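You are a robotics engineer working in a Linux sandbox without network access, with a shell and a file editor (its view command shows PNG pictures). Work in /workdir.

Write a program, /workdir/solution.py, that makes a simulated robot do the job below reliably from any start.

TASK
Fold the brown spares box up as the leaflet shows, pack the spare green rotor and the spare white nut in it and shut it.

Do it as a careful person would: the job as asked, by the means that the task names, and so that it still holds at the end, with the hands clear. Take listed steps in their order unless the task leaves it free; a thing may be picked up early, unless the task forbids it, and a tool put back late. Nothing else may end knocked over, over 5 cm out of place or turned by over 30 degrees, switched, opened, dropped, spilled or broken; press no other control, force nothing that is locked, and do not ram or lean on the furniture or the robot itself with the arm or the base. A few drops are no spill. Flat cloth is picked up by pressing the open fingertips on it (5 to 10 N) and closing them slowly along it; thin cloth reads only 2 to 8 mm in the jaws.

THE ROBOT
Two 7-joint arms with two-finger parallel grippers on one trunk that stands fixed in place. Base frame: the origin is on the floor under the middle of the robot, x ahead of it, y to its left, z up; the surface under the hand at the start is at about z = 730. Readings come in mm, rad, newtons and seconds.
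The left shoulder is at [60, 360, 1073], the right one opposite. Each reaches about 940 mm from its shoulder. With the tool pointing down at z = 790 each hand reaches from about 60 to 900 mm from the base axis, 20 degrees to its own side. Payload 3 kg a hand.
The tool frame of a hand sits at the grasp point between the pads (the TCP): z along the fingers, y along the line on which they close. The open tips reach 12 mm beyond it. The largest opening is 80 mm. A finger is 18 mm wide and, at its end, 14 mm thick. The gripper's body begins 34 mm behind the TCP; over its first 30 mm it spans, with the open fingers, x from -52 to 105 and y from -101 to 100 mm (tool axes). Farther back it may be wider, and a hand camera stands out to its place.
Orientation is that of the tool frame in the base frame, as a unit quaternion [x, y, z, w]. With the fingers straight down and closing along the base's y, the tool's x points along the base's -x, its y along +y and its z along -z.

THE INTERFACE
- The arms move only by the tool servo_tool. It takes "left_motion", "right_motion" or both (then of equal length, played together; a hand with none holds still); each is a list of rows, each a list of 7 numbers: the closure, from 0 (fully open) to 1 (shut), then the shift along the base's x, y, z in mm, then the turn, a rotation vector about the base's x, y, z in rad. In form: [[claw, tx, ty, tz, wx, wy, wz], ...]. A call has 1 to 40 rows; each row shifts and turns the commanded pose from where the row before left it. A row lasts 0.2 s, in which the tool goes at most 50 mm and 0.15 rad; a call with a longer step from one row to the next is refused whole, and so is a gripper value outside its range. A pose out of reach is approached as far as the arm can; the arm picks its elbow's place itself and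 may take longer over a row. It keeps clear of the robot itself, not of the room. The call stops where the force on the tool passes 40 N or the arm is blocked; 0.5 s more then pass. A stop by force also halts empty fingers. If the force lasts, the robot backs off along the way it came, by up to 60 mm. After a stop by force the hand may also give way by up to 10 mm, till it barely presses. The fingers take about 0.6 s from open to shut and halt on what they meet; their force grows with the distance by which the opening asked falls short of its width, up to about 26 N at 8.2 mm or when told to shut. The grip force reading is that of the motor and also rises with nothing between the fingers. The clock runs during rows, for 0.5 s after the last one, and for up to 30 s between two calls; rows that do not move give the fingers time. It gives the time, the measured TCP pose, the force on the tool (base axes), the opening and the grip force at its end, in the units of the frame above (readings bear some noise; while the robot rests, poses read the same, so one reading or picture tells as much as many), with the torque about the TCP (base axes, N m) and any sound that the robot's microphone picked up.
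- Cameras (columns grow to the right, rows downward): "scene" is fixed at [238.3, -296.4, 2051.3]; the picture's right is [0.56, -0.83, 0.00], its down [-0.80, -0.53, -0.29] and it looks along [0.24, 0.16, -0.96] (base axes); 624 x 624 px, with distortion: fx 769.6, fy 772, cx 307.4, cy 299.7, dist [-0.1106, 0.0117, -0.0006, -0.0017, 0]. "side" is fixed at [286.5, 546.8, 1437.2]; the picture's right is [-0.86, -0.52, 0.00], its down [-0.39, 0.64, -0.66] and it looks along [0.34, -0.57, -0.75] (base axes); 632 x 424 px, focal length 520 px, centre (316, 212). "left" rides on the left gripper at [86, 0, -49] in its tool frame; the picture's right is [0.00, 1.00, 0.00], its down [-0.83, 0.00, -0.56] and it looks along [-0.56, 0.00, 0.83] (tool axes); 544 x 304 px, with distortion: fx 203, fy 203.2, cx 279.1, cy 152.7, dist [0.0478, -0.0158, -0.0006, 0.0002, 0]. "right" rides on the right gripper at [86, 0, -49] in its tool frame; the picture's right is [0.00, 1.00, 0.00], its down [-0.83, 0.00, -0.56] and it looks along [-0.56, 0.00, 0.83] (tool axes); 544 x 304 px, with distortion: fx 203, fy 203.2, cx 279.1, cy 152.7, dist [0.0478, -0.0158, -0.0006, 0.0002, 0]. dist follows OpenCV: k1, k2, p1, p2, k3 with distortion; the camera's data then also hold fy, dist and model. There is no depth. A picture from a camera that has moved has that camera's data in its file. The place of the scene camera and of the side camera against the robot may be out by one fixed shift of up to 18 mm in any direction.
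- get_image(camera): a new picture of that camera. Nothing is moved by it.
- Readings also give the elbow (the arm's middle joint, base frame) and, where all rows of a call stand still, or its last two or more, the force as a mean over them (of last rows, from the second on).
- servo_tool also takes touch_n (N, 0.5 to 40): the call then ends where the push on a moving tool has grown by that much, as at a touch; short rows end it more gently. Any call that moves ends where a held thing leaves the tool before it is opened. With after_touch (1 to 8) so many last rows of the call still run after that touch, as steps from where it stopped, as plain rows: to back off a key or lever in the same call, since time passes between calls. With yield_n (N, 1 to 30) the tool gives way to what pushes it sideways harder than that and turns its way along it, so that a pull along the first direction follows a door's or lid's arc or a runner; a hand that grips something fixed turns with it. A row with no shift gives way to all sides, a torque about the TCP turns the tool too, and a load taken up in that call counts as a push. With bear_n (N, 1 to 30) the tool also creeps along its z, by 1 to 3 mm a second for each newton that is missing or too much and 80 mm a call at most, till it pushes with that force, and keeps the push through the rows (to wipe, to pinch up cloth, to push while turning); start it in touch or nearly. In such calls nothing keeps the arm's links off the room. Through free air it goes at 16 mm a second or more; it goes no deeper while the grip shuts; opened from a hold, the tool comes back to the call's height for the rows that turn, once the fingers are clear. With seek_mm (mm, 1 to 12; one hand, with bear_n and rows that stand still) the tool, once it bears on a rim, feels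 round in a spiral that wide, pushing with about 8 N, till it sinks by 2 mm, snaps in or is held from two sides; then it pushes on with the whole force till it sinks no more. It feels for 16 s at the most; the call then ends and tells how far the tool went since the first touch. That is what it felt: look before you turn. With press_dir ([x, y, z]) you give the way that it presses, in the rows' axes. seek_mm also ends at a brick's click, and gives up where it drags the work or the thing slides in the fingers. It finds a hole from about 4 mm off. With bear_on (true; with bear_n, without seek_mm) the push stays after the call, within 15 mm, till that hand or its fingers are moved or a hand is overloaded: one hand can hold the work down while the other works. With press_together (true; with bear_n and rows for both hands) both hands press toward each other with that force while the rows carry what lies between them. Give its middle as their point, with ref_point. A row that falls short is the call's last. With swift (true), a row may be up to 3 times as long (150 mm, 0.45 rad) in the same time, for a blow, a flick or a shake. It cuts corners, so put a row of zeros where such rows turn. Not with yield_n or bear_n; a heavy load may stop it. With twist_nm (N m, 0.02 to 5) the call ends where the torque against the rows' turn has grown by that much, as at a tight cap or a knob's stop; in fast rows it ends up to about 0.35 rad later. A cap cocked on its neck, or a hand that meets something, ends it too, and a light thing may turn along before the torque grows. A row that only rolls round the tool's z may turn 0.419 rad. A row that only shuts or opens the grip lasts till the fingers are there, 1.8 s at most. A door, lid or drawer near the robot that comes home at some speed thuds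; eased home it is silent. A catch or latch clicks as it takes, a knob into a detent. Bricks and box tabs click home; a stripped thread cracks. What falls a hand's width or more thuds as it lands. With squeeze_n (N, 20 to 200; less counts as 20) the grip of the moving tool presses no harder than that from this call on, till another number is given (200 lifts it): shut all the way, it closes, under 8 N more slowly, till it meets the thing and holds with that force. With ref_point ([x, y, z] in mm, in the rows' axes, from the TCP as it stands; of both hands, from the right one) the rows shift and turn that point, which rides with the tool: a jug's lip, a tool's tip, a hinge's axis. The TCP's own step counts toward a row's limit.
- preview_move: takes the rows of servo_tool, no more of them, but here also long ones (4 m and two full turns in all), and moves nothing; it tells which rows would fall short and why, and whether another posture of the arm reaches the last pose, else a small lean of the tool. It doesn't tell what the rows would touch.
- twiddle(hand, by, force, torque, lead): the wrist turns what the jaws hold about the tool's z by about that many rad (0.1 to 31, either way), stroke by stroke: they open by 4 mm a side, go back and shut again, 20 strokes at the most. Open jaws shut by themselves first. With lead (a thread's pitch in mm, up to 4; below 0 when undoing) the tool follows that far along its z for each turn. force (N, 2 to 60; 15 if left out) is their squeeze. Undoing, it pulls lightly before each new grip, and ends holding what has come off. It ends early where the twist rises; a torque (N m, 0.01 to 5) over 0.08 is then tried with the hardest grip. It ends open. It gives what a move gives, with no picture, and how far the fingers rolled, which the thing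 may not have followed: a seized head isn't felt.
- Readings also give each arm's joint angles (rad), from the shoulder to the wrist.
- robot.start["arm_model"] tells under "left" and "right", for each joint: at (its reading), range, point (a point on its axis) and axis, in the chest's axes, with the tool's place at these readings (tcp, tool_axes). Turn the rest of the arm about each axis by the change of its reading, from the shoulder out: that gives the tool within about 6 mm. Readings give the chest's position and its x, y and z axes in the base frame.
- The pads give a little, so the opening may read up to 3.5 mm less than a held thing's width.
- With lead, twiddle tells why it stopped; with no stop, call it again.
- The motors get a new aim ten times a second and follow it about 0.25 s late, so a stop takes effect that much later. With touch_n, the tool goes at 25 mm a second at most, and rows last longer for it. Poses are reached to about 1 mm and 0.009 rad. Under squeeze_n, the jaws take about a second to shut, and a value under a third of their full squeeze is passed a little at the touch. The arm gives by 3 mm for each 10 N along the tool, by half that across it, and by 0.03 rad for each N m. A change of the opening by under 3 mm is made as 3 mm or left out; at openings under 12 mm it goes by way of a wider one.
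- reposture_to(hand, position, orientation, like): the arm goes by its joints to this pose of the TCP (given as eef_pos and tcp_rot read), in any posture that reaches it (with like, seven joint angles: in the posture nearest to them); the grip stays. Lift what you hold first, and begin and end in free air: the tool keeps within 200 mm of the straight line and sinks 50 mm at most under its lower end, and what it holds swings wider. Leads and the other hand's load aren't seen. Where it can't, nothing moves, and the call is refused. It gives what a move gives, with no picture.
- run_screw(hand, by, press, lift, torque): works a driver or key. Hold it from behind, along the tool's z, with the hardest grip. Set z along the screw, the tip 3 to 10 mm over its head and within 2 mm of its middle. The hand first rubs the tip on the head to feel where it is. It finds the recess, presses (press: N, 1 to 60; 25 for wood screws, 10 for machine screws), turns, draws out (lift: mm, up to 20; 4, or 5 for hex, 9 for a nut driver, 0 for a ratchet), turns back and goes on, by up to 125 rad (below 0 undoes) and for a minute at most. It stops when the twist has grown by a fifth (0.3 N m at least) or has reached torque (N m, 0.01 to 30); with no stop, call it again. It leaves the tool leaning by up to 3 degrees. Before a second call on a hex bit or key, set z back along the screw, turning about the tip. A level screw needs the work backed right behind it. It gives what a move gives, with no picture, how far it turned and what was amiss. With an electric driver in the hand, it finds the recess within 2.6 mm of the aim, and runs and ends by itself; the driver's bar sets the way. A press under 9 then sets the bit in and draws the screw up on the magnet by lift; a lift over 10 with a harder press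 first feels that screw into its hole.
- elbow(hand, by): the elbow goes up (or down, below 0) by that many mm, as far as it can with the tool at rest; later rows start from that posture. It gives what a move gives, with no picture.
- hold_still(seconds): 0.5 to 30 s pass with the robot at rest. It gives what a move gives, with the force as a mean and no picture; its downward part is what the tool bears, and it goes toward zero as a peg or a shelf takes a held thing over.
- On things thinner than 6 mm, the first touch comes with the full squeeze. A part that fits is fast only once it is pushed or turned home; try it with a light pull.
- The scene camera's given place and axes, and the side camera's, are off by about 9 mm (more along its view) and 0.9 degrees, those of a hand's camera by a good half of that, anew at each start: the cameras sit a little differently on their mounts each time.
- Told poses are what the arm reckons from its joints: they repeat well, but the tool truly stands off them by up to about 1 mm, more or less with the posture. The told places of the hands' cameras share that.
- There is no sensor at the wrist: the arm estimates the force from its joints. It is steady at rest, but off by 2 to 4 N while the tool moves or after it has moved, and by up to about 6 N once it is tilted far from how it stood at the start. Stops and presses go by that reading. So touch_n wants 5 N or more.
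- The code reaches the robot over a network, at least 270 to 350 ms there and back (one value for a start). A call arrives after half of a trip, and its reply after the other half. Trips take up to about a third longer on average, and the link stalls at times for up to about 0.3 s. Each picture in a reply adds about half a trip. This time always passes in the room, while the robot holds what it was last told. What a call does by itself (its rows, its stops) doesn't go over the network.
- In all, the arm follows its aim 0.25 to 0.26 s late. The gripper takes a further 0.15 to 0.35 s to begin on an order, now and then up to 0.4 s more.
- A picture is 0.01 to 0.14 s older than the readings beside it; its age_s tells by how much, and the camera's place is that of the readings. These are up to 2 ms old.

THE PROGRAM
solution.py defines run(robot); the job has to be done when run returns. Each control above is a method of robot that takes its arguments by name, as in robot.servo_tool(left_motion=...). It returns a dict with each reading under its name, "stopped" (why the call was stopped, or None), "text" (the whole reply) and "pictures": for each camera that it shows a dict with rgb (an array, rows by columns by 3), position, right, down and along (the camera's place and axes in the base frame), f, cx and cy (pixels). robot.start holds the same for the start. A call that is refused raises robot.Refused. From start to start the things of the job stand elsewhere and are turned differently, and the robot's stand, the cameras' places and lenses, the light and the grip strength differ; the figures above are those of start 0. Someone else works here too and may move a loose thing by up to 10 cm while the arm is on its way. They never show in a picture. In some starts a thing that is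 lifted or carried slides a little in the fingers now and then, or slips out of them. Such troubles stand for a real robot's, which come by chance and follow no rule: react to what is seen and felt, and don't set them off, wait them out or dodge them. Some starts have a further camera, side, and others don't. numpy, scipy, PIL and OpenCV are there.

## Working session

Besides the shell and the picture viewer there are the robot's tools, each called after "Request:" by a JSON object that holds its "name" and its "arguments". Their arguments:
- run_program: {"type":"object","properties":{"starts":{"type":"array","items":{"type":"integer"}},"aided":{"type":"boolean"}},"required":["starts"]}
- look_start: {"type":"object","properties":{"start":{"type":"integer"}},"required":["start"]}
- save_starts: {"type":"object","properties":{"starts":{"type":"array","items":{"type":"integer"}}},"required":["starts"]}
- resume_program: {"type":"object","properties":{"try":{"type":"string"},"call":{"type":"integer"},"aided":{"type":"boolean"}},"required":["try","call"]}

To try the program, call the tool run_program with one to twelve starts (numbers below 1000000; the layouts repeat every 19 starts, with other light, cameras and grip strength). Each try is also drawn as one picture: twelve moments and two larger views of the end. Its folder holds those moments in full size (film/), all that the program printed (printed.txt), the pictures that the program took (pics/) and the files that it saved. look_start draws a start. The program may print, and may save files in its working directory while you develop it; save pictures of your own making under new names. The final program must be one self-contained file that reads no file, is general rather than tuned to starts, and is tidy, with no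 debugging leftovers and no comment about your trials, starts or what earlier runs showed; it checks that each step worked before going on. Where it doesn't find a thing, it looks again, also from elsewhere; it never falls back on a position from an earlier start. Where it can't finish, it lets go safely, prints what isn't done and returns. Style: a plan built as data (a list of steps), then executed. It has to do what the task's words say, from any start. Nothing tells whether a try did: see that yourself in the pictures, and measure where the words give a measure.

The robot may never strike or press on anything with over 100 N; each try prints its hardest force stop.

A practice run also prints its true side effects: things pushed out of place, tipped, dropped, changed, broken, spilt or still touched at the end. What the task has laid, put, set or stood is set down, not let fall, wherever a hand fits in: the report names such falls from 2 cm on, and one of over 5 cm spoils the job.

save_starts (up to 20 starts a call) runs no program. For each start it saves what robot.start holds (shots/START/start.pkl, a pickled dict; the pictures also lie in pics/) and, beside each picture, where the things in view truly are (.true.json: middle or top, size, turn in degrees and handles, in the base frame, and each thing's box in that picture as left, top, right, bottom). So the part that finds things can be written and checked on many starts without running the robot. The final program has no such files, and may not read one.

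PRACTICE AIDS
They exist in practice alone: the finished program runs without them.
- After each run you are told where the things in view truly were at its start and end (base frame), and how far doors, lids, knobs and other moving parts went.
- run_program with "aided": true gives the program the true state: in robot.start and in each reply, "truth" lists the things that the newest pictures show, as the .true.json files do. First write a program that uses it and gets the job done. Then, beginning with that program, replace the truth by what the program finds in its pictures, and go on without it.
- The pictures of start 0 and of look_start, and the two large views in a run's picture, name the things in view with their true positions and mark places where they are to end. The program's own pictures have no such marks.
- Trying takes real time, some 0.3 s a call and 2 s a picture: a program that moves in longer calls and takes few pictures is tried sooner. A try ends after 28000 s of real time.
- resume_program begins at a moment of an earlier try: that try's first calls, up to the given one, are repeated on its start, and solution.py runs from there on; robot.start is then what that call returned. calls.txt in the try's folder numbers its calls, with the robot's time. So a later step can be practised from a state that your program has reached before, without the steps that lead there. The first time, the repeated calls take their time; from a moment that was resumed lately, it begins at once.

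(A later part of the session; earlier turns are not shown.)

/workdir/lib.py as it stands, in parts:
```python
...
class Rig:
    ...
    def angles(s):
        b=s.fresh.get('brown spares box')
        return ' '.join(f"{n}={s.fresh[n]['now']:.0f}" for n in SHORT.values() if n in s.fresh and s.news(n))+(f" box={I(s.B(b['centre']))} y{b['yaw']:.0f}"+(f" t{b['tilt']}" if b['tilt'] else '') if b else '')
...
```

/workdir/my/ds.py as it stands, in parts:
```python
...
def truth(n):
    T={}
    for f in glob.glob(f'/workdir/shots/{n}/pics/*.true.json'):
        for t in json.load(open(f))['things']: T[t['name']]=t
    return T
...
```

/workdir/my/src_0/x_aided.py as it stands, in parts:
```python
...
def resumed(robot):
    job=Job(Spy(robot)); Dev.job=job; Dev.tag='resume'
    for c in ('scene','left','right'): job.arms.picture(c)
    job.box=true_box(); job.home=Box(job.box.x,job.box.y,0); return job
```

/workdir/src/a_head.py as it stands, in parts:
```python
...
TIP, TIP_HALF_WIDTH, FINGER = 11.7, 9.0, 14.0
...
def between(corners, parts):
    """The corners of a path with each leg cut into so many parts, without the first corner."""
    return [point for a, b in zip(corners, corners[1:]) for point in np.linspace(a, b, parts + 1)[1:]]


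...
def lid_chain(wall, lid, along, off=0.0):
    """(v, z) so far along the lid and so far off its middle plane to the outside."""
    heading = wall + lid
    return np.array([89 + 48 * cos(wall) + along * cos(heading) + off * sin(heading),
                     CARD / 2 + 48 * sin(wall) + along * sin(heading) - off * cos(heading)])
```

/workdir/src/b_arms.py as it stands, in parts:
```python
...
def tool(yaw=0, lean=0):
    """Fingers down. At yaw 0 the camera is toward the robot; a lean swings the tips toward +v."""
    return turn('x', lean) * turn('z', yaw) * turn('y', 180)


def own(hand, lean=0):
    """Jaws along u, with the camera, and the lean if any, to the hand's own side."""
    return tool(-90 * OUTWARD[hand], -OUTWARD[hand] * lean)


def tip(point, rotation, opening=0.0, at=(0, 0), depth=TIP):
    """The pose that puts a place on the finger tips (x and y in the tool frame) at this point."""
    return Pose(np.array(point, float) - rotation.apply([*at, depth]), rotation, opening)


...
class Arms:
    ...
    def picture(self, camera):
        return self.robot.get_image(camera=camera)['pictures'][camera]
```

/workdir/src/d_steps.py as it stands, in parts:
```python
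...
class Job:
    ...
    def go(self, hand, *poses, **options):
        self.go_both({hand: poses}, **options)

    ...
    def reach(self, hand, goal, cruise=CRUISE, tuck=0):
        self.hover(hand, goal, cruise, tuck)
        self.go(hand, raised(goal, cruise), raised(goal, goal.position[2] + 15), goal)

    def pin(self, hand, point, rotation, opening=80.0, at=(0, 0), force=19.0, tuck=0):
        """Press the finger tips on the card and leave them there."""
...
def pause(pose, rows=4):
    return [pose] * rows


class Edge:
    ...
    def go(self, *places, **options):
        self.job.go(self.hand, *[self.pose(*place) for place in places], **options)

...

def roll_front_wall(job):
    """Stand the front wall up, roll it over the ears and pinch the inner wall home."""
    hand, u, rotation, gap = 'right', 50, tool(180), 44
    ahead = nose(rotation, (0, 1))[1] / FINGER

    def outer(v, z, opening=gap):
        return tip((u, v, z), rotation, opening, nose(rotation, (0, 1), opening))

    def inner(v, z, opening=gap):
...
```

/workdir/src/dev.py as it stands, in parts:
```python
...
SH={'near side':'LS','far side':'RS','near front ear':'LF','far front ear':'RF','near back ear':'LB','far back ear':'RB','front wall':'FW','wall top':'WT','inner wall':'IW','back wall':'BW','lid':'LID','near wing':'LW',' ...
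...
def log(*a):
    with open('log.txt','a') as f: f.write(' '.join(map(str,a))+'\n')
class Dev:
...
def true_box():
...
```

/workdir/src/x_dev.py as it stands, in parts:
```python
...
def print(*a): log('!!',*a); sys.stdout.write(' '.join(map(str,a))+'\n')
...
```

```bash
cd /workdir && sed -n '/== roll the front/,/== turn the back/p' runs/082_start9/log.txt | grep "pin\|roll_front\|engage\|>>" | cut -c1-170 | sed 's/roll_front_wall//'; ls my/*.png | tail -5; ls my | head -60 | tr '\n' ' '
```

```text
[216] pin  L -18,121,15 e 1,-1,9 F -3,2,26 |
[223] engage  (l F -1,1,5) R 1,-186,15 e 1,0,3 F 0,1,0 stopped in row 3 (right hand): the force on the tool passed its limit at 40 N |
[225] engage  L -18,121,15 e 1,-1,9 F -1,2,28 |
[226] engage  R 1,-186,15 e 1,0,3 F 1,0,7 |
[228] engage  R 0,-214,14 e 0,0,0 F -1,0,0 |
[229] engage  R -1,-214,14 e -1,0,1 F -1,0,0 |
[230] engage  R -1,-214,12 e -1,0,0 F -1,-2,2 |
[231] engage  R -1,-214,12 e -1,0,0 F -2,-2,1 |
[233] engage  R -1,-204,13 e -1,-3,0 F -1,-7,-2 |
[236]   R -1,-186,67 e -1,-1,0 F -3,-4,1 | FW=22 WT=12 IW=10
[238]   R 0,-214,20 e 0,0,0 F -1,1,-2 | FW=4 WT=-1 IW=-1
[241]   R 50,-236,15 e 0,0,0 F 1,-1,-2 w43.8 |
[243]   R 49,-225,32 e -1,-3,0 F -2,-7,0 w43.2 | FW=11 WT=2 IW=2
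[246]   R 49,-185,84 e -1,-1,1 F -2,-3,1 w43.5 | FW=27 WT=32 IW=14
[248]   R 49,-125,100 e -1,0,1 F -3,-1,0 w43.5 | FW=59 WT=50 IW=12 RS=64 RF=74 LS=64 LF=74
[250]   R 49,-96,95 e -1,0,1 F -2,-3,0 w43.5 | FW=80 RF=95 LF=95
[252]   R 49,-77,70 e -1,5,6 F -3,5,11 w44.4 | FW=87 WT=67 IW=18 RS=79 RF=121 LS=79 LF=120
[254]   R 49,-73,62 e -1,4,6 F -3,1,12 w44.1 | FW=90 WT=76 RS=88 RF=126 LS=88 LF=125
[255]   R 49,-76,64 e -1,1,2 F -1,0,5 w43.8 | FW=87 WT=78 IW=16 RS=86 RF=120 LS=86 LF=118
[257]   R 49,-79,65 e -1,2,2 F -2,3,5 w44.1 | FW=81 WT=82 RF=103 LF=89
[259]   R 49,-79,64 e -1,2,2 F -1,4,4 w44.1 | WT=84 RF=94
[261]   R 49,-78,64 e -1,3,2 F -2,2,3 w44.1 | IW=14 RF=89
[263]   R 49,-69,63 e -1,0,1 F -2,-3,2 w43.8 | FW=90 WT=80 IW=12 RF=96 LF=96
[265]   R 49,-68,63 e -1,0,0 F 0,-2,2 w60.3 | RF=97 LF=97
[267]   R 49,-71,49 e -1,1,2 F -2,0,3 w57.3 | FW=88 WT=94 IW=16 RS=90 RF=90 LS=90 LF=90
[269]   R 49,-70,44 e -1,1,10 F -7,-5,25 w42.6 | WT=98 IW=22
[270]   (l F 3,0,2) R 50,-71,43 e 0,10,24 F -1,-1,1 w36.9 stopped in row 5 (right hand): the force on the tool passed its limit at 46 N | FW=90 IW=26
[272]   L -17,121,15 e 2,0,9 F 1,5,28 |
[275]   R 50,-82,20 e 0,-1,0 F -3,-2,3 w15.9 | WT=74 IW=97
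[277]   (l F 1,3,2) R 50,-86,20 e 0,-1,0 F -1,0,3 w9.3 stopped in row 3 (left hand): the force on the tool passed its limit at 40 N | WT=72 IW=108
[278]   L -17,121,15 e 2,0,9 F 1,5,24 (r F 1,0,-2) |
[280]   R 50,-86,20 e 0,-1,0 F 0,-2,-2 w9.3 |
[282]   R 49,-85,81 e -1,0,-1 F 0,0,0 w24.3 | WT=76 IW=103
[285]   R 50,-83,69 e 0,1,0 F 0,0,-1 |
[288]   R 50,-82,62 e 0,2,11 F -6,-4,26 heard: click, click | WT=89 IW=90
>> at 475,17 y2.7 err 0.4,-0.9,-0.2 FW=87(89) WT=115(90) IW=71(90) LS=90(89) RS=87(89) LF=86(90) RF=85(90) q0.96 clicks 2
my/sc1.png
my/scenes0.png
my/scenes1.png
my/scenes2.png
my/v.png
C D L S a.png b.png cal.pkl cal.py chain.py chroma.py close_v1.py close_v2.py ds.py gap.py lay.py leaf0.png leaf1.png leaf2.png leaf3.png leaf4.png leaf5.png leaf6.png leaf7.png leaf8.png leafs.png looks.py o4.py ortho.py ortho2.py ortho3.py post.py reach.py sc0.png sc1.png scenes0.png scenes1.png scenes2.png src_0 stiff.py tab.py v.png v1.py v2.py v3.py v4.py v5.py v6.py 
```

View /workdir/runs/082_start9/film.png

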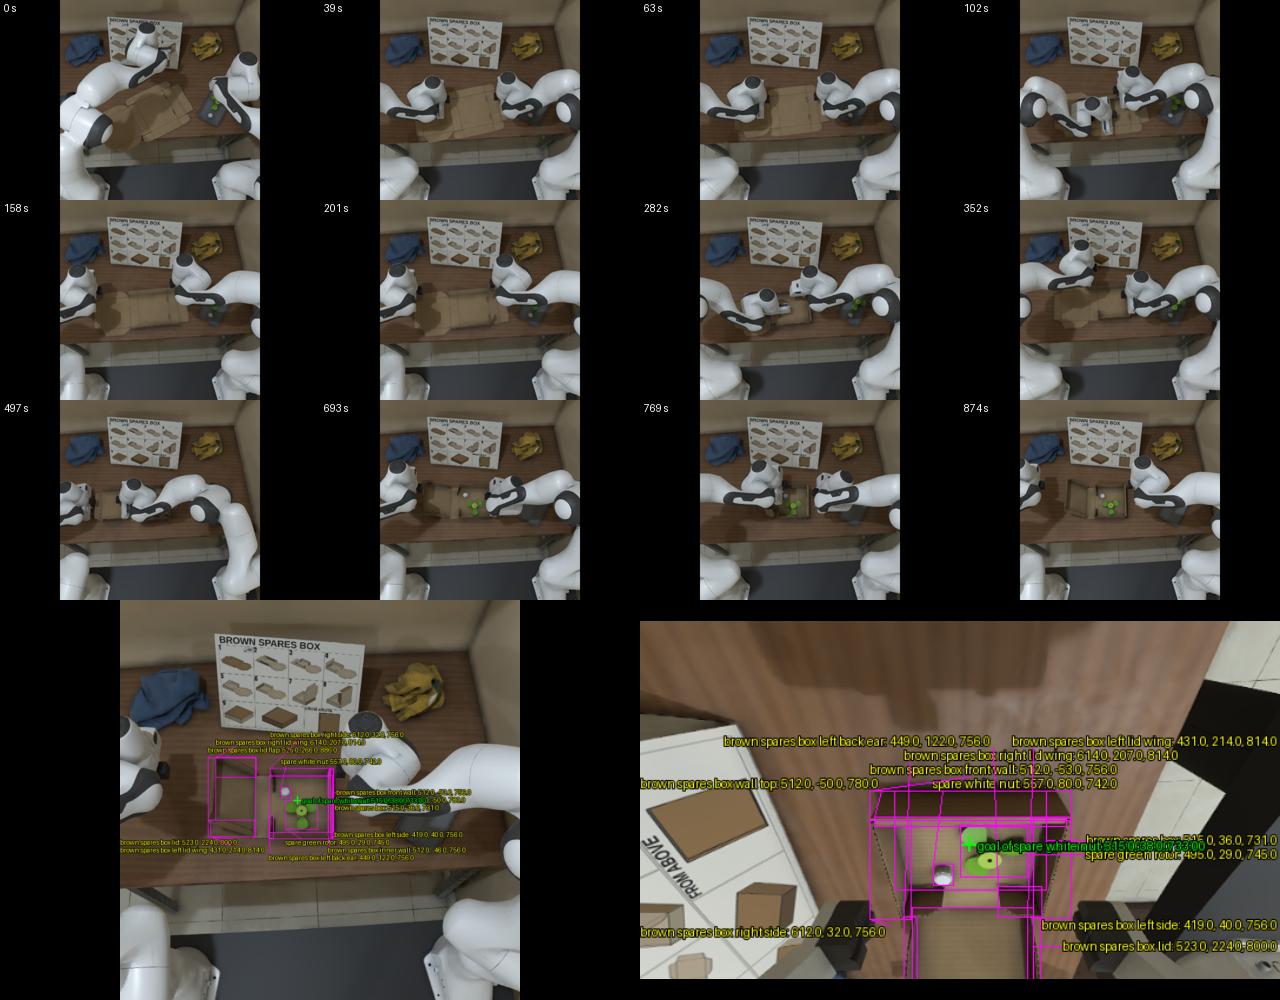

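```bash
cd /workdir && grep -l "BW=[3-9][0-9]" runs/*/log.txt | tr '\n' ' '; echo; grep -h "BW=" runs/0[56]*/log.txt | grep "LID=" | cut -c1-150 | head -50
```

```text
runs/060_start0/log.txt runs/061_start0/log.txt runs/062_start0/log.txt runs/063_start0/log.txt runs/064_start0/log.txt runs/065_start0/log.txt runs/066_start0/log.txt runs/067_start0/log.txt runs/068_start0/log.txt runs/075_start0/log.txt runs/077_start0/log.txt 
[359] arc35  L 0,277,133 e 0,0,0 F 0,0,0 | BW=7 LID=31 FL=78 box=0,-1,4 y-1 t2  L:fing-FL-2
[370] hold  R -98,-43,54 e 0,1,0 F 0,0,0 | LS=89 RS=89 LB=64 RB=64 BW=-2 LID=10 LW=97 RW=91 FL=77 box=-1,-1,2 y-2 
[376] 0,35  L 0,286,91 e 0,0,0 F -1,-1,0 | BW=-0 LID=17 box=0,-24,2 y-2 
[379] 15,35  L 1,256,136 e 1,1,1 F -1,0,1 | BW=4 LID=47 FL=77 box=0,-2,1 y-2  L:fing-FL-3
[382] 35,35  L 1,198,180 e 1,0,-1 F -2,-1,-1 | BW=7 LID=65 box=0,-2,1 y-2 
[384] 55,35  L 0,128,202 e 0,0,-1 F -1,0,0 | RB=64 BW=0 LID=24 box=0,-2,2 y-2 
[406] 15,30  L 0,268,131 e 0,1,-1 F -1,-1,0 | BW=9 LID=37 FL=77 box=0,0,2 y-2  L:fing-FL-4 L:body-FL1
[409] 35,30  L 0,214,181 e 0,1,0 F 0,-1,1 | BW=18 LID=48 box=0,0,2 y-2 
[414] 75,30  L 0,77,210 e 0,1,-1 F -2,1,1 | BW=1 LID=16 box=0,0,2 y-2 
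[404] (10, 20, 5)  L 0,280,119 e 0,0,-1 F -1,-2,-1 w2.9 f26 | BW=8 LID=22 FL=64 box=0,0,2 y-2  L:fing-FL-1
[407] (30, 20, 15)  L -1,232,179 e -1,0,-1 F -3,-4,-4 w2.9 f26 | BW=22 LID=28 FL=53 box=0,0,3 y-2 t1  L:fing-FL-1
[418] back  L -1,214,193 e -1,0,-1 F -2,-3,0 w2.9 f26 | BW=39 LID=15 FL=60 box=1,0,2 y-2 t1  L:fing-FL-1
[404] (10, 16, 10)  L -1,283,108 e -1,0,-1 F -2,-3,-1 w2.9 f26 | BW=7 LID=20 FL=73 box=0,0,2 y-2  L:fing-FL-1
[407] (30, 16, 25)  L -1,236,170 e -1,-1,-1 F -3,-5,-5 w2.9 f26 | BW=21 LID=26 FL=66 box=0,0,3 y-2 t1  L:fing-FL-1
[409] (50, 16, 32)  L 0,175,214 e 0,0,0 F -4,-4,-5 w2.9 f26 | BW=40 LID=28 FL=53 box=1,0,3 y-2 t1  L:fing-FL-1
[415] back  L -1,249,156 e -1,-1,0 F -2,-3,-4 w2.9 f26 | BW=25 LID=16 FL=74 box=1,0,3 y-2 t1  L:fing-FL-1
[425] (35, 15)  L 0,242,143 e 0,-1,0 F -1,0,0 | BW=30 LID=23 FL=77 box=1,0,2 y-2  L:fing-LID-2 L:fing-FL-3
[427] (50, 20)  L 0,189,181 e 0,0,0 F -2,0,-1 | BW=41 LID=31 box=1,0,2 y-2  L:fing-LID0 L:fing-FL-0
[429] (65, 25)  L 0,126,203 e 0,0,0 F -3,0,-1 | BW=55 LID=37 box=1,0,2 y-2  L:fing-LID2 L:fing-FL1
[431] (80, 30)  L 0,62,200 e 0,0,0 F -1,0,0 | BW=70 LID=43 box=1,0,2 y-2 
[433] (90, 35)  L 4,23,189 e 4,4,6 F 6,13,13 | BW=77 LID=44 LW=96 FL=72 box=3,-11,2 y-7  R:cube-LW-3 R:wrist-FL-2
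[436] holder away  R -97,-243,91 e 0,1,1 F -1,0,-3 | BW=76 LID=48 FL=58 box=-3,-17,1 y-15  L:fing-LID1 L:fing-FL1
[440] (90, 62)  L 1,-27,132 e 1,0,0 F 0,1,1 | BW=90 LID=57 box=-1,-23,1 y-15 
[453] up  L 0,-45,172 e 0,0,0 F -1,-1,2 | LB=89 RB=89 BW=78 LID=59 box=-3,-41,1 y-14 
[410] (10, 18, 10)  L -1,280,114 e -1,-1,-1 F -3,-4,-2 w2.9 f26 | BW=8 LID=21 FL=71 box=-1,-1,3 y-2 t1  L:fing-FL-0
[412] (30, 20, 25)  L 0,228,177 e 0,0,-1 F -2,-3,-4 w2.9 f26 | BW=22 LID=29 FL=63 box=0,-1,4 y-2 t1  L:fing-FL-1
[420] back  L 0,244,162 e 0,0,0 F -3,-3,-2 w2.9 f26 | BW=28 LID=14 FL=72 box=0,-1,3 y-2 t1  L:fing-FL-0
[430] (35, 20, 145)  L 0,231,147 e 0,0,0 F -1,0,0 | BW=33 LID=22 box=0,-1,3 y-2 t1  L:fing-LID-4 L:fing-FL-5
[432] (50, 25, 138)  L 0,176,170 e 0,1,-1 F -2,1,0 | BW=46 LID=29 box=0,-2,2 y-2 t1  L:fing-LID-2 L:fing-FL-0
[434] (65, 30, 130)  L 0,118,174 e 0,1,-1 F 0,1,1 | BW=58 LID=38 box=0,-2,2 y-2 
[436] (80, 33, 125)  L 0,68,170 e 0,0,0 F -2,-1,1 | BW=71 LID=44 box=0,-2,2 y-2 
[440] 45  L 1,17,150 e 1,2,0 F 0,4,2 | BW=88 LID=46 box=0,-2,2 y-2  R:cube-LW1 R:cube-FL-5
[444] holder away  R -99,-144,112 e -2,61,-17 F 1,-1,-4 the right forearm leant on something, up to 105 N hardest press of base, trunk or arm so far: 
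[461] up  L -1,-21,114 e -1,1,0 F -1,0,0 hardest press of base, trunk or arm so far: 47 N | LB=89 RB=90 BW=84 LID=68 box=-2,-31,1 y-2 
[414] lead  L 0,102,231 e 0,0,-1 F -1,2,-2 w2.9 f26 | LF=91 FW=91 BW=33 LID=54 FL=43 box=0,0,8 y-1 t4 
[418] back  L 0,247,156 e 0,0,0 F -1,-1,-1 w2.9 f26 | LF=90 FW=89 WT=92 BW=14 LID=25 FL=78 box=0,0,4 y-2 t2 
[421] off  L 0,217,207 e 0,0,0 F -1,-2,-2 w55.7 f0 | BW=8 LID=20 FL=77 box=1,0,2 y-2 
[427] behind  L 0,281,91 e 0,1,-1 F -3,-1,-1 | BW=9 LID=23 box=0,0,2 y-2  L:fing-LID1 L:fing-FL1
[430] (35, 20, 145)  L 0,228,150 e 0,0,-1 F -2,-1,0 | BW=20 LID=36 box=0,0,3 y-2 t1  L:fing-LID0 L:fing-FL0
[432] (50, 25, 138)  L 0,173,177 e 0,0,-1 F -3,0,-1 | BW=29 LID=49 box=0,0,4 y-2 t1 
[434] (65, 30, 130)  L 0,114,183 e 0,1,-1 F -1,0,1 | BW=32 LID=68 box=0,0,3 y-2 t1 
[436] (80, 33, 125)  L 1,63,176 e 1,2,1 F -2,0,4 | LB=124 RB=134 BW=41 LID=79 RW=94 box=0,0,1 y-2 
[438] (90, 36, 125)  L 0,27,161 e 0,1,-1 F 0,-1,2 | LB=156 RB=161 BW=50 LID=83 LW=104 RW=100 box=0,0,2 y-2 
[439] (90, 48, 125)  L 0,6,143 e 0,1,-1 F -3,0,2 | LB=164 RB=168 BW=52 LID=91 box=0,0,3 y-2 t1 
[441] (90, 58, 125)  L 0,-7,126 e 0,1,-1 F -1,1,2 | LB=167 RB=170 BW=53 LID=98 box=0,0,3 y-2 t1 
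[443] holder off  R 1,-121,72 e 1,1,1 F 0,1,-4 | BW=49 LID=100 box=0,-6,1 y-2 
[452] 84  L 0,-27,82 e 0,0,4 F -5,-1,13 | BW=50 LID=119 LW=123 RW=123 box=0,-9,1 y-2  L:cam-LID-2
[457] up  L 1,-29,88 e 0,-1,-2 F -2,-1,1 | BW=49 LID=117 LW=108 RW=108 box=0,-12,1 y-2  L:cam-LID1
[460] up  L 1,-29,132 e 0,-1,-3 F 0,-1,2 | LB=167 RB=169 BW=38 LID=108 RW=99 box=0,-30,1 y-2 
[429] hold  R 0,-86,66 e 2,1,9 F 2,1,19 | LS=89 RS=89 LF=90 LB=91 RB=90 FW=89 WT=90 BW=21 LID=14 LW=97 RW=91 FL=72 box=-2,-2,2 y-2 
```

```bash
cd /workdir && for r in 073 076 080 082_start6 082_start9; do echo $r $(grep -h "sweep\|pry" runs/$r*/log.txt | grep -E "(RS|LS|RW|LW|FL)=(1[3-7][0-9]|[56][0-9]) " | sed -E 's/.* F ([-0-9,]+) .*\| *([A-Z]+=[0-9]+).*/\2:\1/' ); done; cat my/stiff.py | head -30; python3 - <<'E'
import json,glob
for s in (0,6,9):
    f=sorted(glob.glob(f'/workdir/shots/{s}/pics/*scene.true.json')+glob.glob(f'/workdir/shots/{s}/*scene.true.json'))[0]
    for t in json.load(open(f)):
        if 'back wall' in t['name'] or t['name'].endswith('box lid'): print(s,{k:v for k,v in t.items() if k not in('box',)})
E
```

```text
073 LS=142:-8,2,13 RS=137:1,-1,9
076
080 RS=61:6,-4,2 RS=142:10,2,9 LS=60:-8,3,2 LS=143:-14,2,16 RW=172:-2,-2,10
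082_start6 RS=141:6,-1,14 LS=144:-10,0,15 RW=172:6,1,10 LW=172:-9,-3,12
082_start9 RS=141:8,-1,11 LS=143:-5,3,16 RW=172:0,-2,11 LW=59:-9,3,1
import sys,glob; sys.path.insert(0,'/workdir')
from kin import *
from scipy.optimize import nnls
np.set_printoptions(precision=2,suppress=True,linewidth=200)
rows=[]
for fn in sorted(glob.glob('runs/*/data.pkl')):
    n=int(fn.split('start')[1].split('/')[0])%19
    s=pickle.load(open(f'shots/{n}/start.pkl','rb')); A={h:Arm(s,h) for h in ('left','right')}
    f=open(fn,'rb'); ok=True
    while 1:
        try: r,c,t=pickle.load(f)
        except EOFError: break
        if r['stopped']: break
        for h in A:
            F=np.array(r[h+'_force']); T=np.array(r[h+'_ft_torque'])
            if np.linalg.norm(F)<7: continue
            e=np.array(r[h+'_eef_pos'])-c[h][0]; w=(Ro.from_quat(r[h+'_tcp_rot'])*Ro.from_quat(c[h][1]).inv()).as_rotvec()
            if np.linalg.norm(e)<0.12*np.linalg.norm(F): continue
            p,R,P,Ax=A[h].fk(np.array(r[h+'_joint angles'])); J=A[h].jac(p,P,Ax); J[:3]/=1000
            rows.append((J,np.r_[F,T],np.r_[e,w*300],fn[5:8]+h[0]))
M=[];y=[]
for J,W,e,_ in rows:
    tau=J.T@W; M.append(J*tau*np.r_[1000,1000,1000,300,300,300][:,None]); y.append(e)
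c,_=nnls(np.vstack(M),np.concatenate(y)); print(len(rows),'K',1/np.maximum(c,1e-9))
seen=set()
for m,(J,W,e,n) in zip(M,rows):
    k=(n,tuple(np.round(W[:3]/6)))
    if k in seen: continue
    seen.add(k)
    if len(seen)%2: print(n,W[:3],e,m@c)Traceback (most recent call last):
  File "<stdin>", line 5, in <module>
TypeError: string indices must be integers, not 'str'
```

```bash
cd /workdir && my/C 636 082_start9; grep -n "^\[6[34]" runs/082_start9/log.txt | cut -c1-90 | head; cat > src/t.py <<'E'
def run(robot):
    job=resumed(robot,'082_start9')
    def pose(wall, lid, lean, opening=0.0, back=0.0):
        return tip((-55, *lid_chain(wall, lid, 168.6)), tool(0, lean), opening, depth=26 + back)
    job.pin('right', (-96.5, 5, 49.5), own('right', 25), 0, at=(TIP_HALF_WIDTH, FINGER / 2), force=22)
    start = (0,0,0)
    job.reach('left', pose(*start, 56), 170)
    job.go('left', *pause(pose(*start)), squeeze_n=20)
    way = [start, (10, 18, 10), (30, 20, 25), (50, 20, 35), (72, 20, 42)]
    for p in between(way, 2):
        job.go('left', pose(*p), step=12, squeeze_n=20); job.arms.picture('scene'); job.arms.picture('side') if 'side' in robot.start['pictures'] else 0
        t=true_box(); log(p,{SH[n]:round(t.angles[n]) for n in ('back wall','lid','flap','near back ear','far back ear')},Dev.truth['brown spares box']['tilt'])
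E
./B t
```

```text
288 635.5 s get_image
31:[63] slide  L 19,175,71 e 0,0,1 F -2,1,-2 R 19,-166,71 e 0,-1,1 F -1,0,0 | box=-3,-1 y4
286:[635] stand_back  L 0,300,192 e 0,0,0 F 0,1,-1 R 1,-140,191 e 1,0,0 F 0,-1,-1 |
291:[644] reach  R -90,-42,72 e 0,0,0 F 1,-1,0 |
292:[646] pin  R -90,-43,62 e 1,1,6 F -1,-4,16 |
```

Request:
{"name": "resume_program", "arguments": {"try": "082_start9", "call": 288, "aided": true}}

```text
start 9: the program crashed; ended at 676 s after 25 calls; force stops 5, the hardest at 46 N; side effects: spares box flap is still touched; spares box left side is still touched; picture: runs/083_start9/film.png
truly, at the start (base frame, mm): brown spares box middle [467.0, 1.0, 731.0], turned 24.0 degrees; spare green rotor middle [490.0, -362.0, 746.0], turned -95.0 degrees; brown spares box inside top [466.0, 3.0, 733.0], turned 24.0 degrees; spare white nut middle [415.0, -302.0, 743.0], turned -125.0 degrees; brown spares box right side middle [577.0, 50.0, 731.0], turned to 0.0 degrees (shut 90.0, open 0.0); brown spares box right front ear middle [624.0, -55.0, 731.0], turned to -0.0 degrees (shut 90.0, open 0.0); spares box leaflet middle [854.0, 51.0, 863.0], turned -99.0 degrees; brown spares box right back ear middle [532.0, 153.0, 731.0], turned to 0.0 degrees (shut 90.0, open 0.0); grey tray middle [465.0, -338.0, 735.0], turned -125.0 degrees; brown spares box front wall middle [513.0, -103.0, 731.0], turned to -0.0 degrees (shut 90.0, open 0.0); brown spares box wall top middle [524.0, -128.0, 731.0], turned to -0.0 degrees (shut 90.0, open 0.0); brown spares box inner wall middle [535.0, -152.0, 731.0], turned to -0.0 degrees (shut 90.0, open 0.0); brown spares box back wall middle [421.0, 105.0, 731.0], turned to -0.0 degrees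 (shut 90.0, open 0.0); brown spares box left front ear middle [403.0, -153.0, 731.0], turned to -0.0 degrees (shut 90.0, open 0.0); brown spares box right lid wing middle [477.0, 251.0, 731.0], turned to 0.0 degrees (shut 90.0, open 0.0); brown spares box left side middle [357.0, -48.0, 731.0], turned to 0.0 degrees (shut 90.0, open 0.0)
truly, at the end (base frame, mm): brown spares box middle [513.0, 13.0, 735.0], turned -3.0 degrees; spare green rotor middle [494.0, 9.0, 748.0], turned -60.0 degrees; brown spares box inside top [514.0, 15.0, 737.0], turned -3.0 degrees; spare white nut middle [562.0, 67.0, 748.0], turned -98.0 degrees; brown spares box left side middle [416.0, 18.0, 756.0], turned to 88.4 degrees (shut 90.0, open 0.0); brown spares box lid flap middle [510.0, 120.0, 961.0], turned to 42.4 degrees (shut 90.0, open 0.0); brown spares box left back ear middle [447.0, 103.0, 757.0], turned to 89.5 degrees (shut 90.0, open 0.0); brown spares box left front ear middle [440.0, -69.0, 757.0], turned to 89.9 degrees (shut 90.0, open 0.0); brown spares box left lid wing middle [422.0, 114.0, 863.0], turned to 91.1 degrees (shut 90.0, open 0.0); brown spares box lid middle [514.0, 127.0, 863.0], turned to 22.4 degrees (shut 90.0, open 0.0); brown spares box wall top middle [507.0, -72.0, 784.0], turned to 76.8 degrees (shut 90.0, open 0.0); brown spares box inner wall middle [508.0, -69.0, 761.0], turned to 102.2 degrees (shut 90.0, open 0.0); brown spares box back wall middle [518.0, 113.0, 757.0], turned to 64.6 degrees (shut 90.0, open 0.0); brown spares box front wall middle [508.0, -76.0, 759.0], turned to 89.6 degrees (shut 90.0, open 0.0); brown spares box right lid wing middle [605.0, 104.0, 870.0], turned to 91.2 degrees (shut 90.0, open 0.0); brown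 spares box right back ear middle [587.0, 97.0, 763.0], turned to 87.3 degrees (shut 90.0, open 0.0)
truly, parts that move: brown spares box right side turns from 90 (shut) to 0 (open) degrees: 0 at the start, 0 to 141.2 on the way, 89.1 at the end; brown spares box right front ear turns from 90 (shut) to 0 (open) degrees: -0 at the start, -11.4 to 126.5 on the way, 89.6 at the end; brown spares box right back ear turns from 90 (shut) to 0 (open) degrees: 0 at the start, -11.4 to 172 on the way, 87.3 at the end; brown spares box front wall turns from 90 (shut) to 0 (open) degrees: -0 at the start, -0 to 90.8 on the way, 89.6 at the end; brown spares box wall top turns from 90 (shut) to 0 (open) degrees: -0 at the start, -0.9 to 97.9 on the way, 76.8 at the end; brown spares box inner wall turns from 90 (shut) to 0 (open) degrees: -0 at the start, -0.6 to 108.5 on the way, 102.2 at the end; brown spares box back wall turns from 90 (shut) to 0 (open) degrees: -0 at the start, -0.2 to 64.6 on the way, 64.6 at the end; brown spares box left front ear turns from 90 (shut) to 0 (open) degrees: -0 at the start, -15.5 to 124.9 on the way, 89.9 at the end
Traceback (most recent call last):
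  File "solution.py", line 1186, in run
    job.go('left', pose(*p), step=12, squeeze_n=20); job.arms.picture('scene'); job.arms.picture('side') if 'side' in robot.start['pictures'] else 0
    ~~~~~~^^^^^^^^^^^^^^^^^^^^^^^^^^^^^^^^^^^^^^^^^
  File "solution.py", line 608, in go
    self.go_both({hand: poses}, **options)
    ~~~~~~~~~~~~^^^^^^^^^^^^^^^^^^^^^^^^^^
  File "solution.py", line 611, in go_both
    self.arms.play({hand: [self.box.carry(pose) for pose in poses] for hand, poses in paths.items()}, **options)
    ~~~~~~~~~~~~~~^^^^^^^^^^^^^^^^^^^^^^^^^^^^^^^^^^^^^^^^^^^^^^^^^^^^^^^^^^^^^^^^^^^^^^^^^^^^^^^^^^^^^^^^^^^^^^
  File "solution.py", line 283, in play
    raise Trouble('a pose is out of reach')
<run_path>.Trouble: a pose is out of reach
```

```bash
cd /workdir; my/L
```

```text
/workdir/runs/083_start9
[645] reach  R -89,8,72 e 0,0,0 F -1,-1,0 | FW=89 WT=88 IW=91 FL=74 RS=89 RF=90 RB=71 RW=91 LS=89 LF=90 LB=90 LW=91
[647] pin  R -90,8,62 e 1,1,7 F 0,-2,17 |
[648] pin  R -90,8,62 e 1,2,8 F 0,0,21 |
[658] run  L -56,306,28 e 0,0,0 F 1,-1,0 w3.0 | FL=89
[660] run  L -55,298,72 e 0,0,0 F 1,3,-2 w3.0 | BW=7 LID=6 FL=82
[5. 9. 5.] {'BW': 7, 'LID': 6, 'FL': 82, 'LB': 90, 'RB': 71} 0
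[662] run  L -55,281,114 e 0,0,-1 F 2,1,-3 w3.0 | BW=11 LID=17 FL=72
[10. 18. 10.] {'BW': 11, 'LID': 17, 'FL': 72, 'LB': 90, 'RB': 71} 0
[664] run  L -56,255,148 e -1,-2,-1 F 0,-6,-7 w3.0 | LID=29 FL=64
[20.  19.  17.5] {'BW': 12, 'LID': 29, 'FL': 64, 'LB': 90, 'RB': 71} 0
[666] run  L -56,226,176 e -1,-2,-2 F 0,-4,-13 w3.0 | BW=13 LID=40 FL=59 RB=73 box=0,1 y-0 t1
[30. 20. 25.] {'BW': 13, 'LID': 39, 'FL': 59, 'LB': 90, 'RB': 73} 1
[669] run  L -56,196,199 e -1,-1,-2 F -1,-4,-13 w3.0 (r F -2,-2,28) | BW=15 LID=48 FL=53 box=1,0 y-1 t3
[40. 20. 30.] {'BW': 15, 'LID': 47, 'FL': 53, 'LB': 90, 'RB': 74} 3
[671] run  L -57,161,218 e -2,-1,0 F -2,0,-16 w3.0 (r F -1,-3,32) | WT=83 IW=96 BW=18 LID=54 FL=47 RB=76 box=3,0 y-2 t5
[50. 20. 35.] {'BW': 19, 'LID': 54, 'FL': 47, 'LB': 90, 'RB': 76} 5
[673] run  L -56,123,230 e -1,1,0 F -2,2,-15 w3.0 | WT=79 IW=100 BW=24 LID=59 FL=39 RB=78 box=4,-2 y-3 t6
[61.  20.  38.5] {'BW': 26, 'LID': 57, 'FL': 39, 'LB': 90, 'RB': 79} 6
[675] run  L -56,100,234 e 0,20,-1 F 0,2,-9 w3.0 (r F 3,2,19) left hand OOR: row 3 (row 3: the arm would meet the other arm; short by 9.0 mm and 0.017 rad) | WT=77 IW=102 BW=65 LID=22 FL=42 RB=87 box=
```

```bash
cd /workdir && python3 - <<'E'
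import json,glob,os
for s in range(19):
    T={}
    for f in glob.glob(f'/workdir/shots/{s}/**/*.true.json',recursive=True):
        j=json.load(open(f)); j=j if isinstance(j,list) else [v for v in j.values() if isinstance(v,list)][0]
        for t in j: T[t['name']]=t
    b=T['brown spares box']; g=lambda n:[round(x) for x in T[n]['centre'][:2]] if n in T else None
    print(s,g('brown spares box'),b['yaw'],'leaf',g('spares box leaflet'),'rot',g('spare green rotor'),'nut',g('spare white nut'), *( [T['spare green rotor'].get('size'),T['spare white nut'].get('size')] if s<2 else []))
E
```

```text
0 [541, -29] -7.0 leaf [903, -4] rot [562, -396] nut [550, -301] [86.0, 94.0, 24.0] [28.0, 28.0, 18.0]
1 [505, -36] -20.0 leaf [915, 24] rot [533, -379] nut [612, -324] [86.0, 94.0, 24.0] [28.0, 28.0, 18.0]
2 [535, -1] 5.0 leaf None rot [594, -282] nut [504, -313]
3 [588, -5] 2.0 leaf [969, 38] rot [538, -287] nut [558, -381]
4 [476, 54] -15.0 leaf [798, -57] rot [496, -352] nut [441, -430]
5 [422, -3] -21.0 leaf [800, -19] rot [435, -359] nut [461, -451]
6 [511, 91] -6.0 leaf [798, -10] rot [403, -259] nut [475, -195]
7 [641, -5] 3.0 leaf None rot [570, -367] nut [633, -439]
8 [498, 40] -12.0 leaf None rot [566, -328] nut [634, -260]
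9 [467, 1] 24.0 leaf [854, 51] rot [490, -362] nut [415, -302]
10 [409, -62] -19.0 leaf None rot [390, -334] nut [481, -363]
11 [611, 74] -8.0 leaf None rot [586, -297] nut [562, -389]
12 [526, -3] -4.0 leaf None rot [609, -348] nut [623, -443]
13 [591, -103] -16.0 leaf None rot [571, -460] nut [521, -378]
14 [500, 12] -13.0 leaf None rot [583, -353] nut [530, -273]
15 [593, -70] -13.0 leaf [919, -14] rot [511, -347] nut [417, -334]
16 [474, 76] 14.0 leaf None rot [504, -333] nut [422, -383]
17 [509, 46] -10.0 leaf None rot [492, -372] nut [426, -302]
18 [582, -29] 32.0 leaf None rot [496, -350] nut [592, -351]
```

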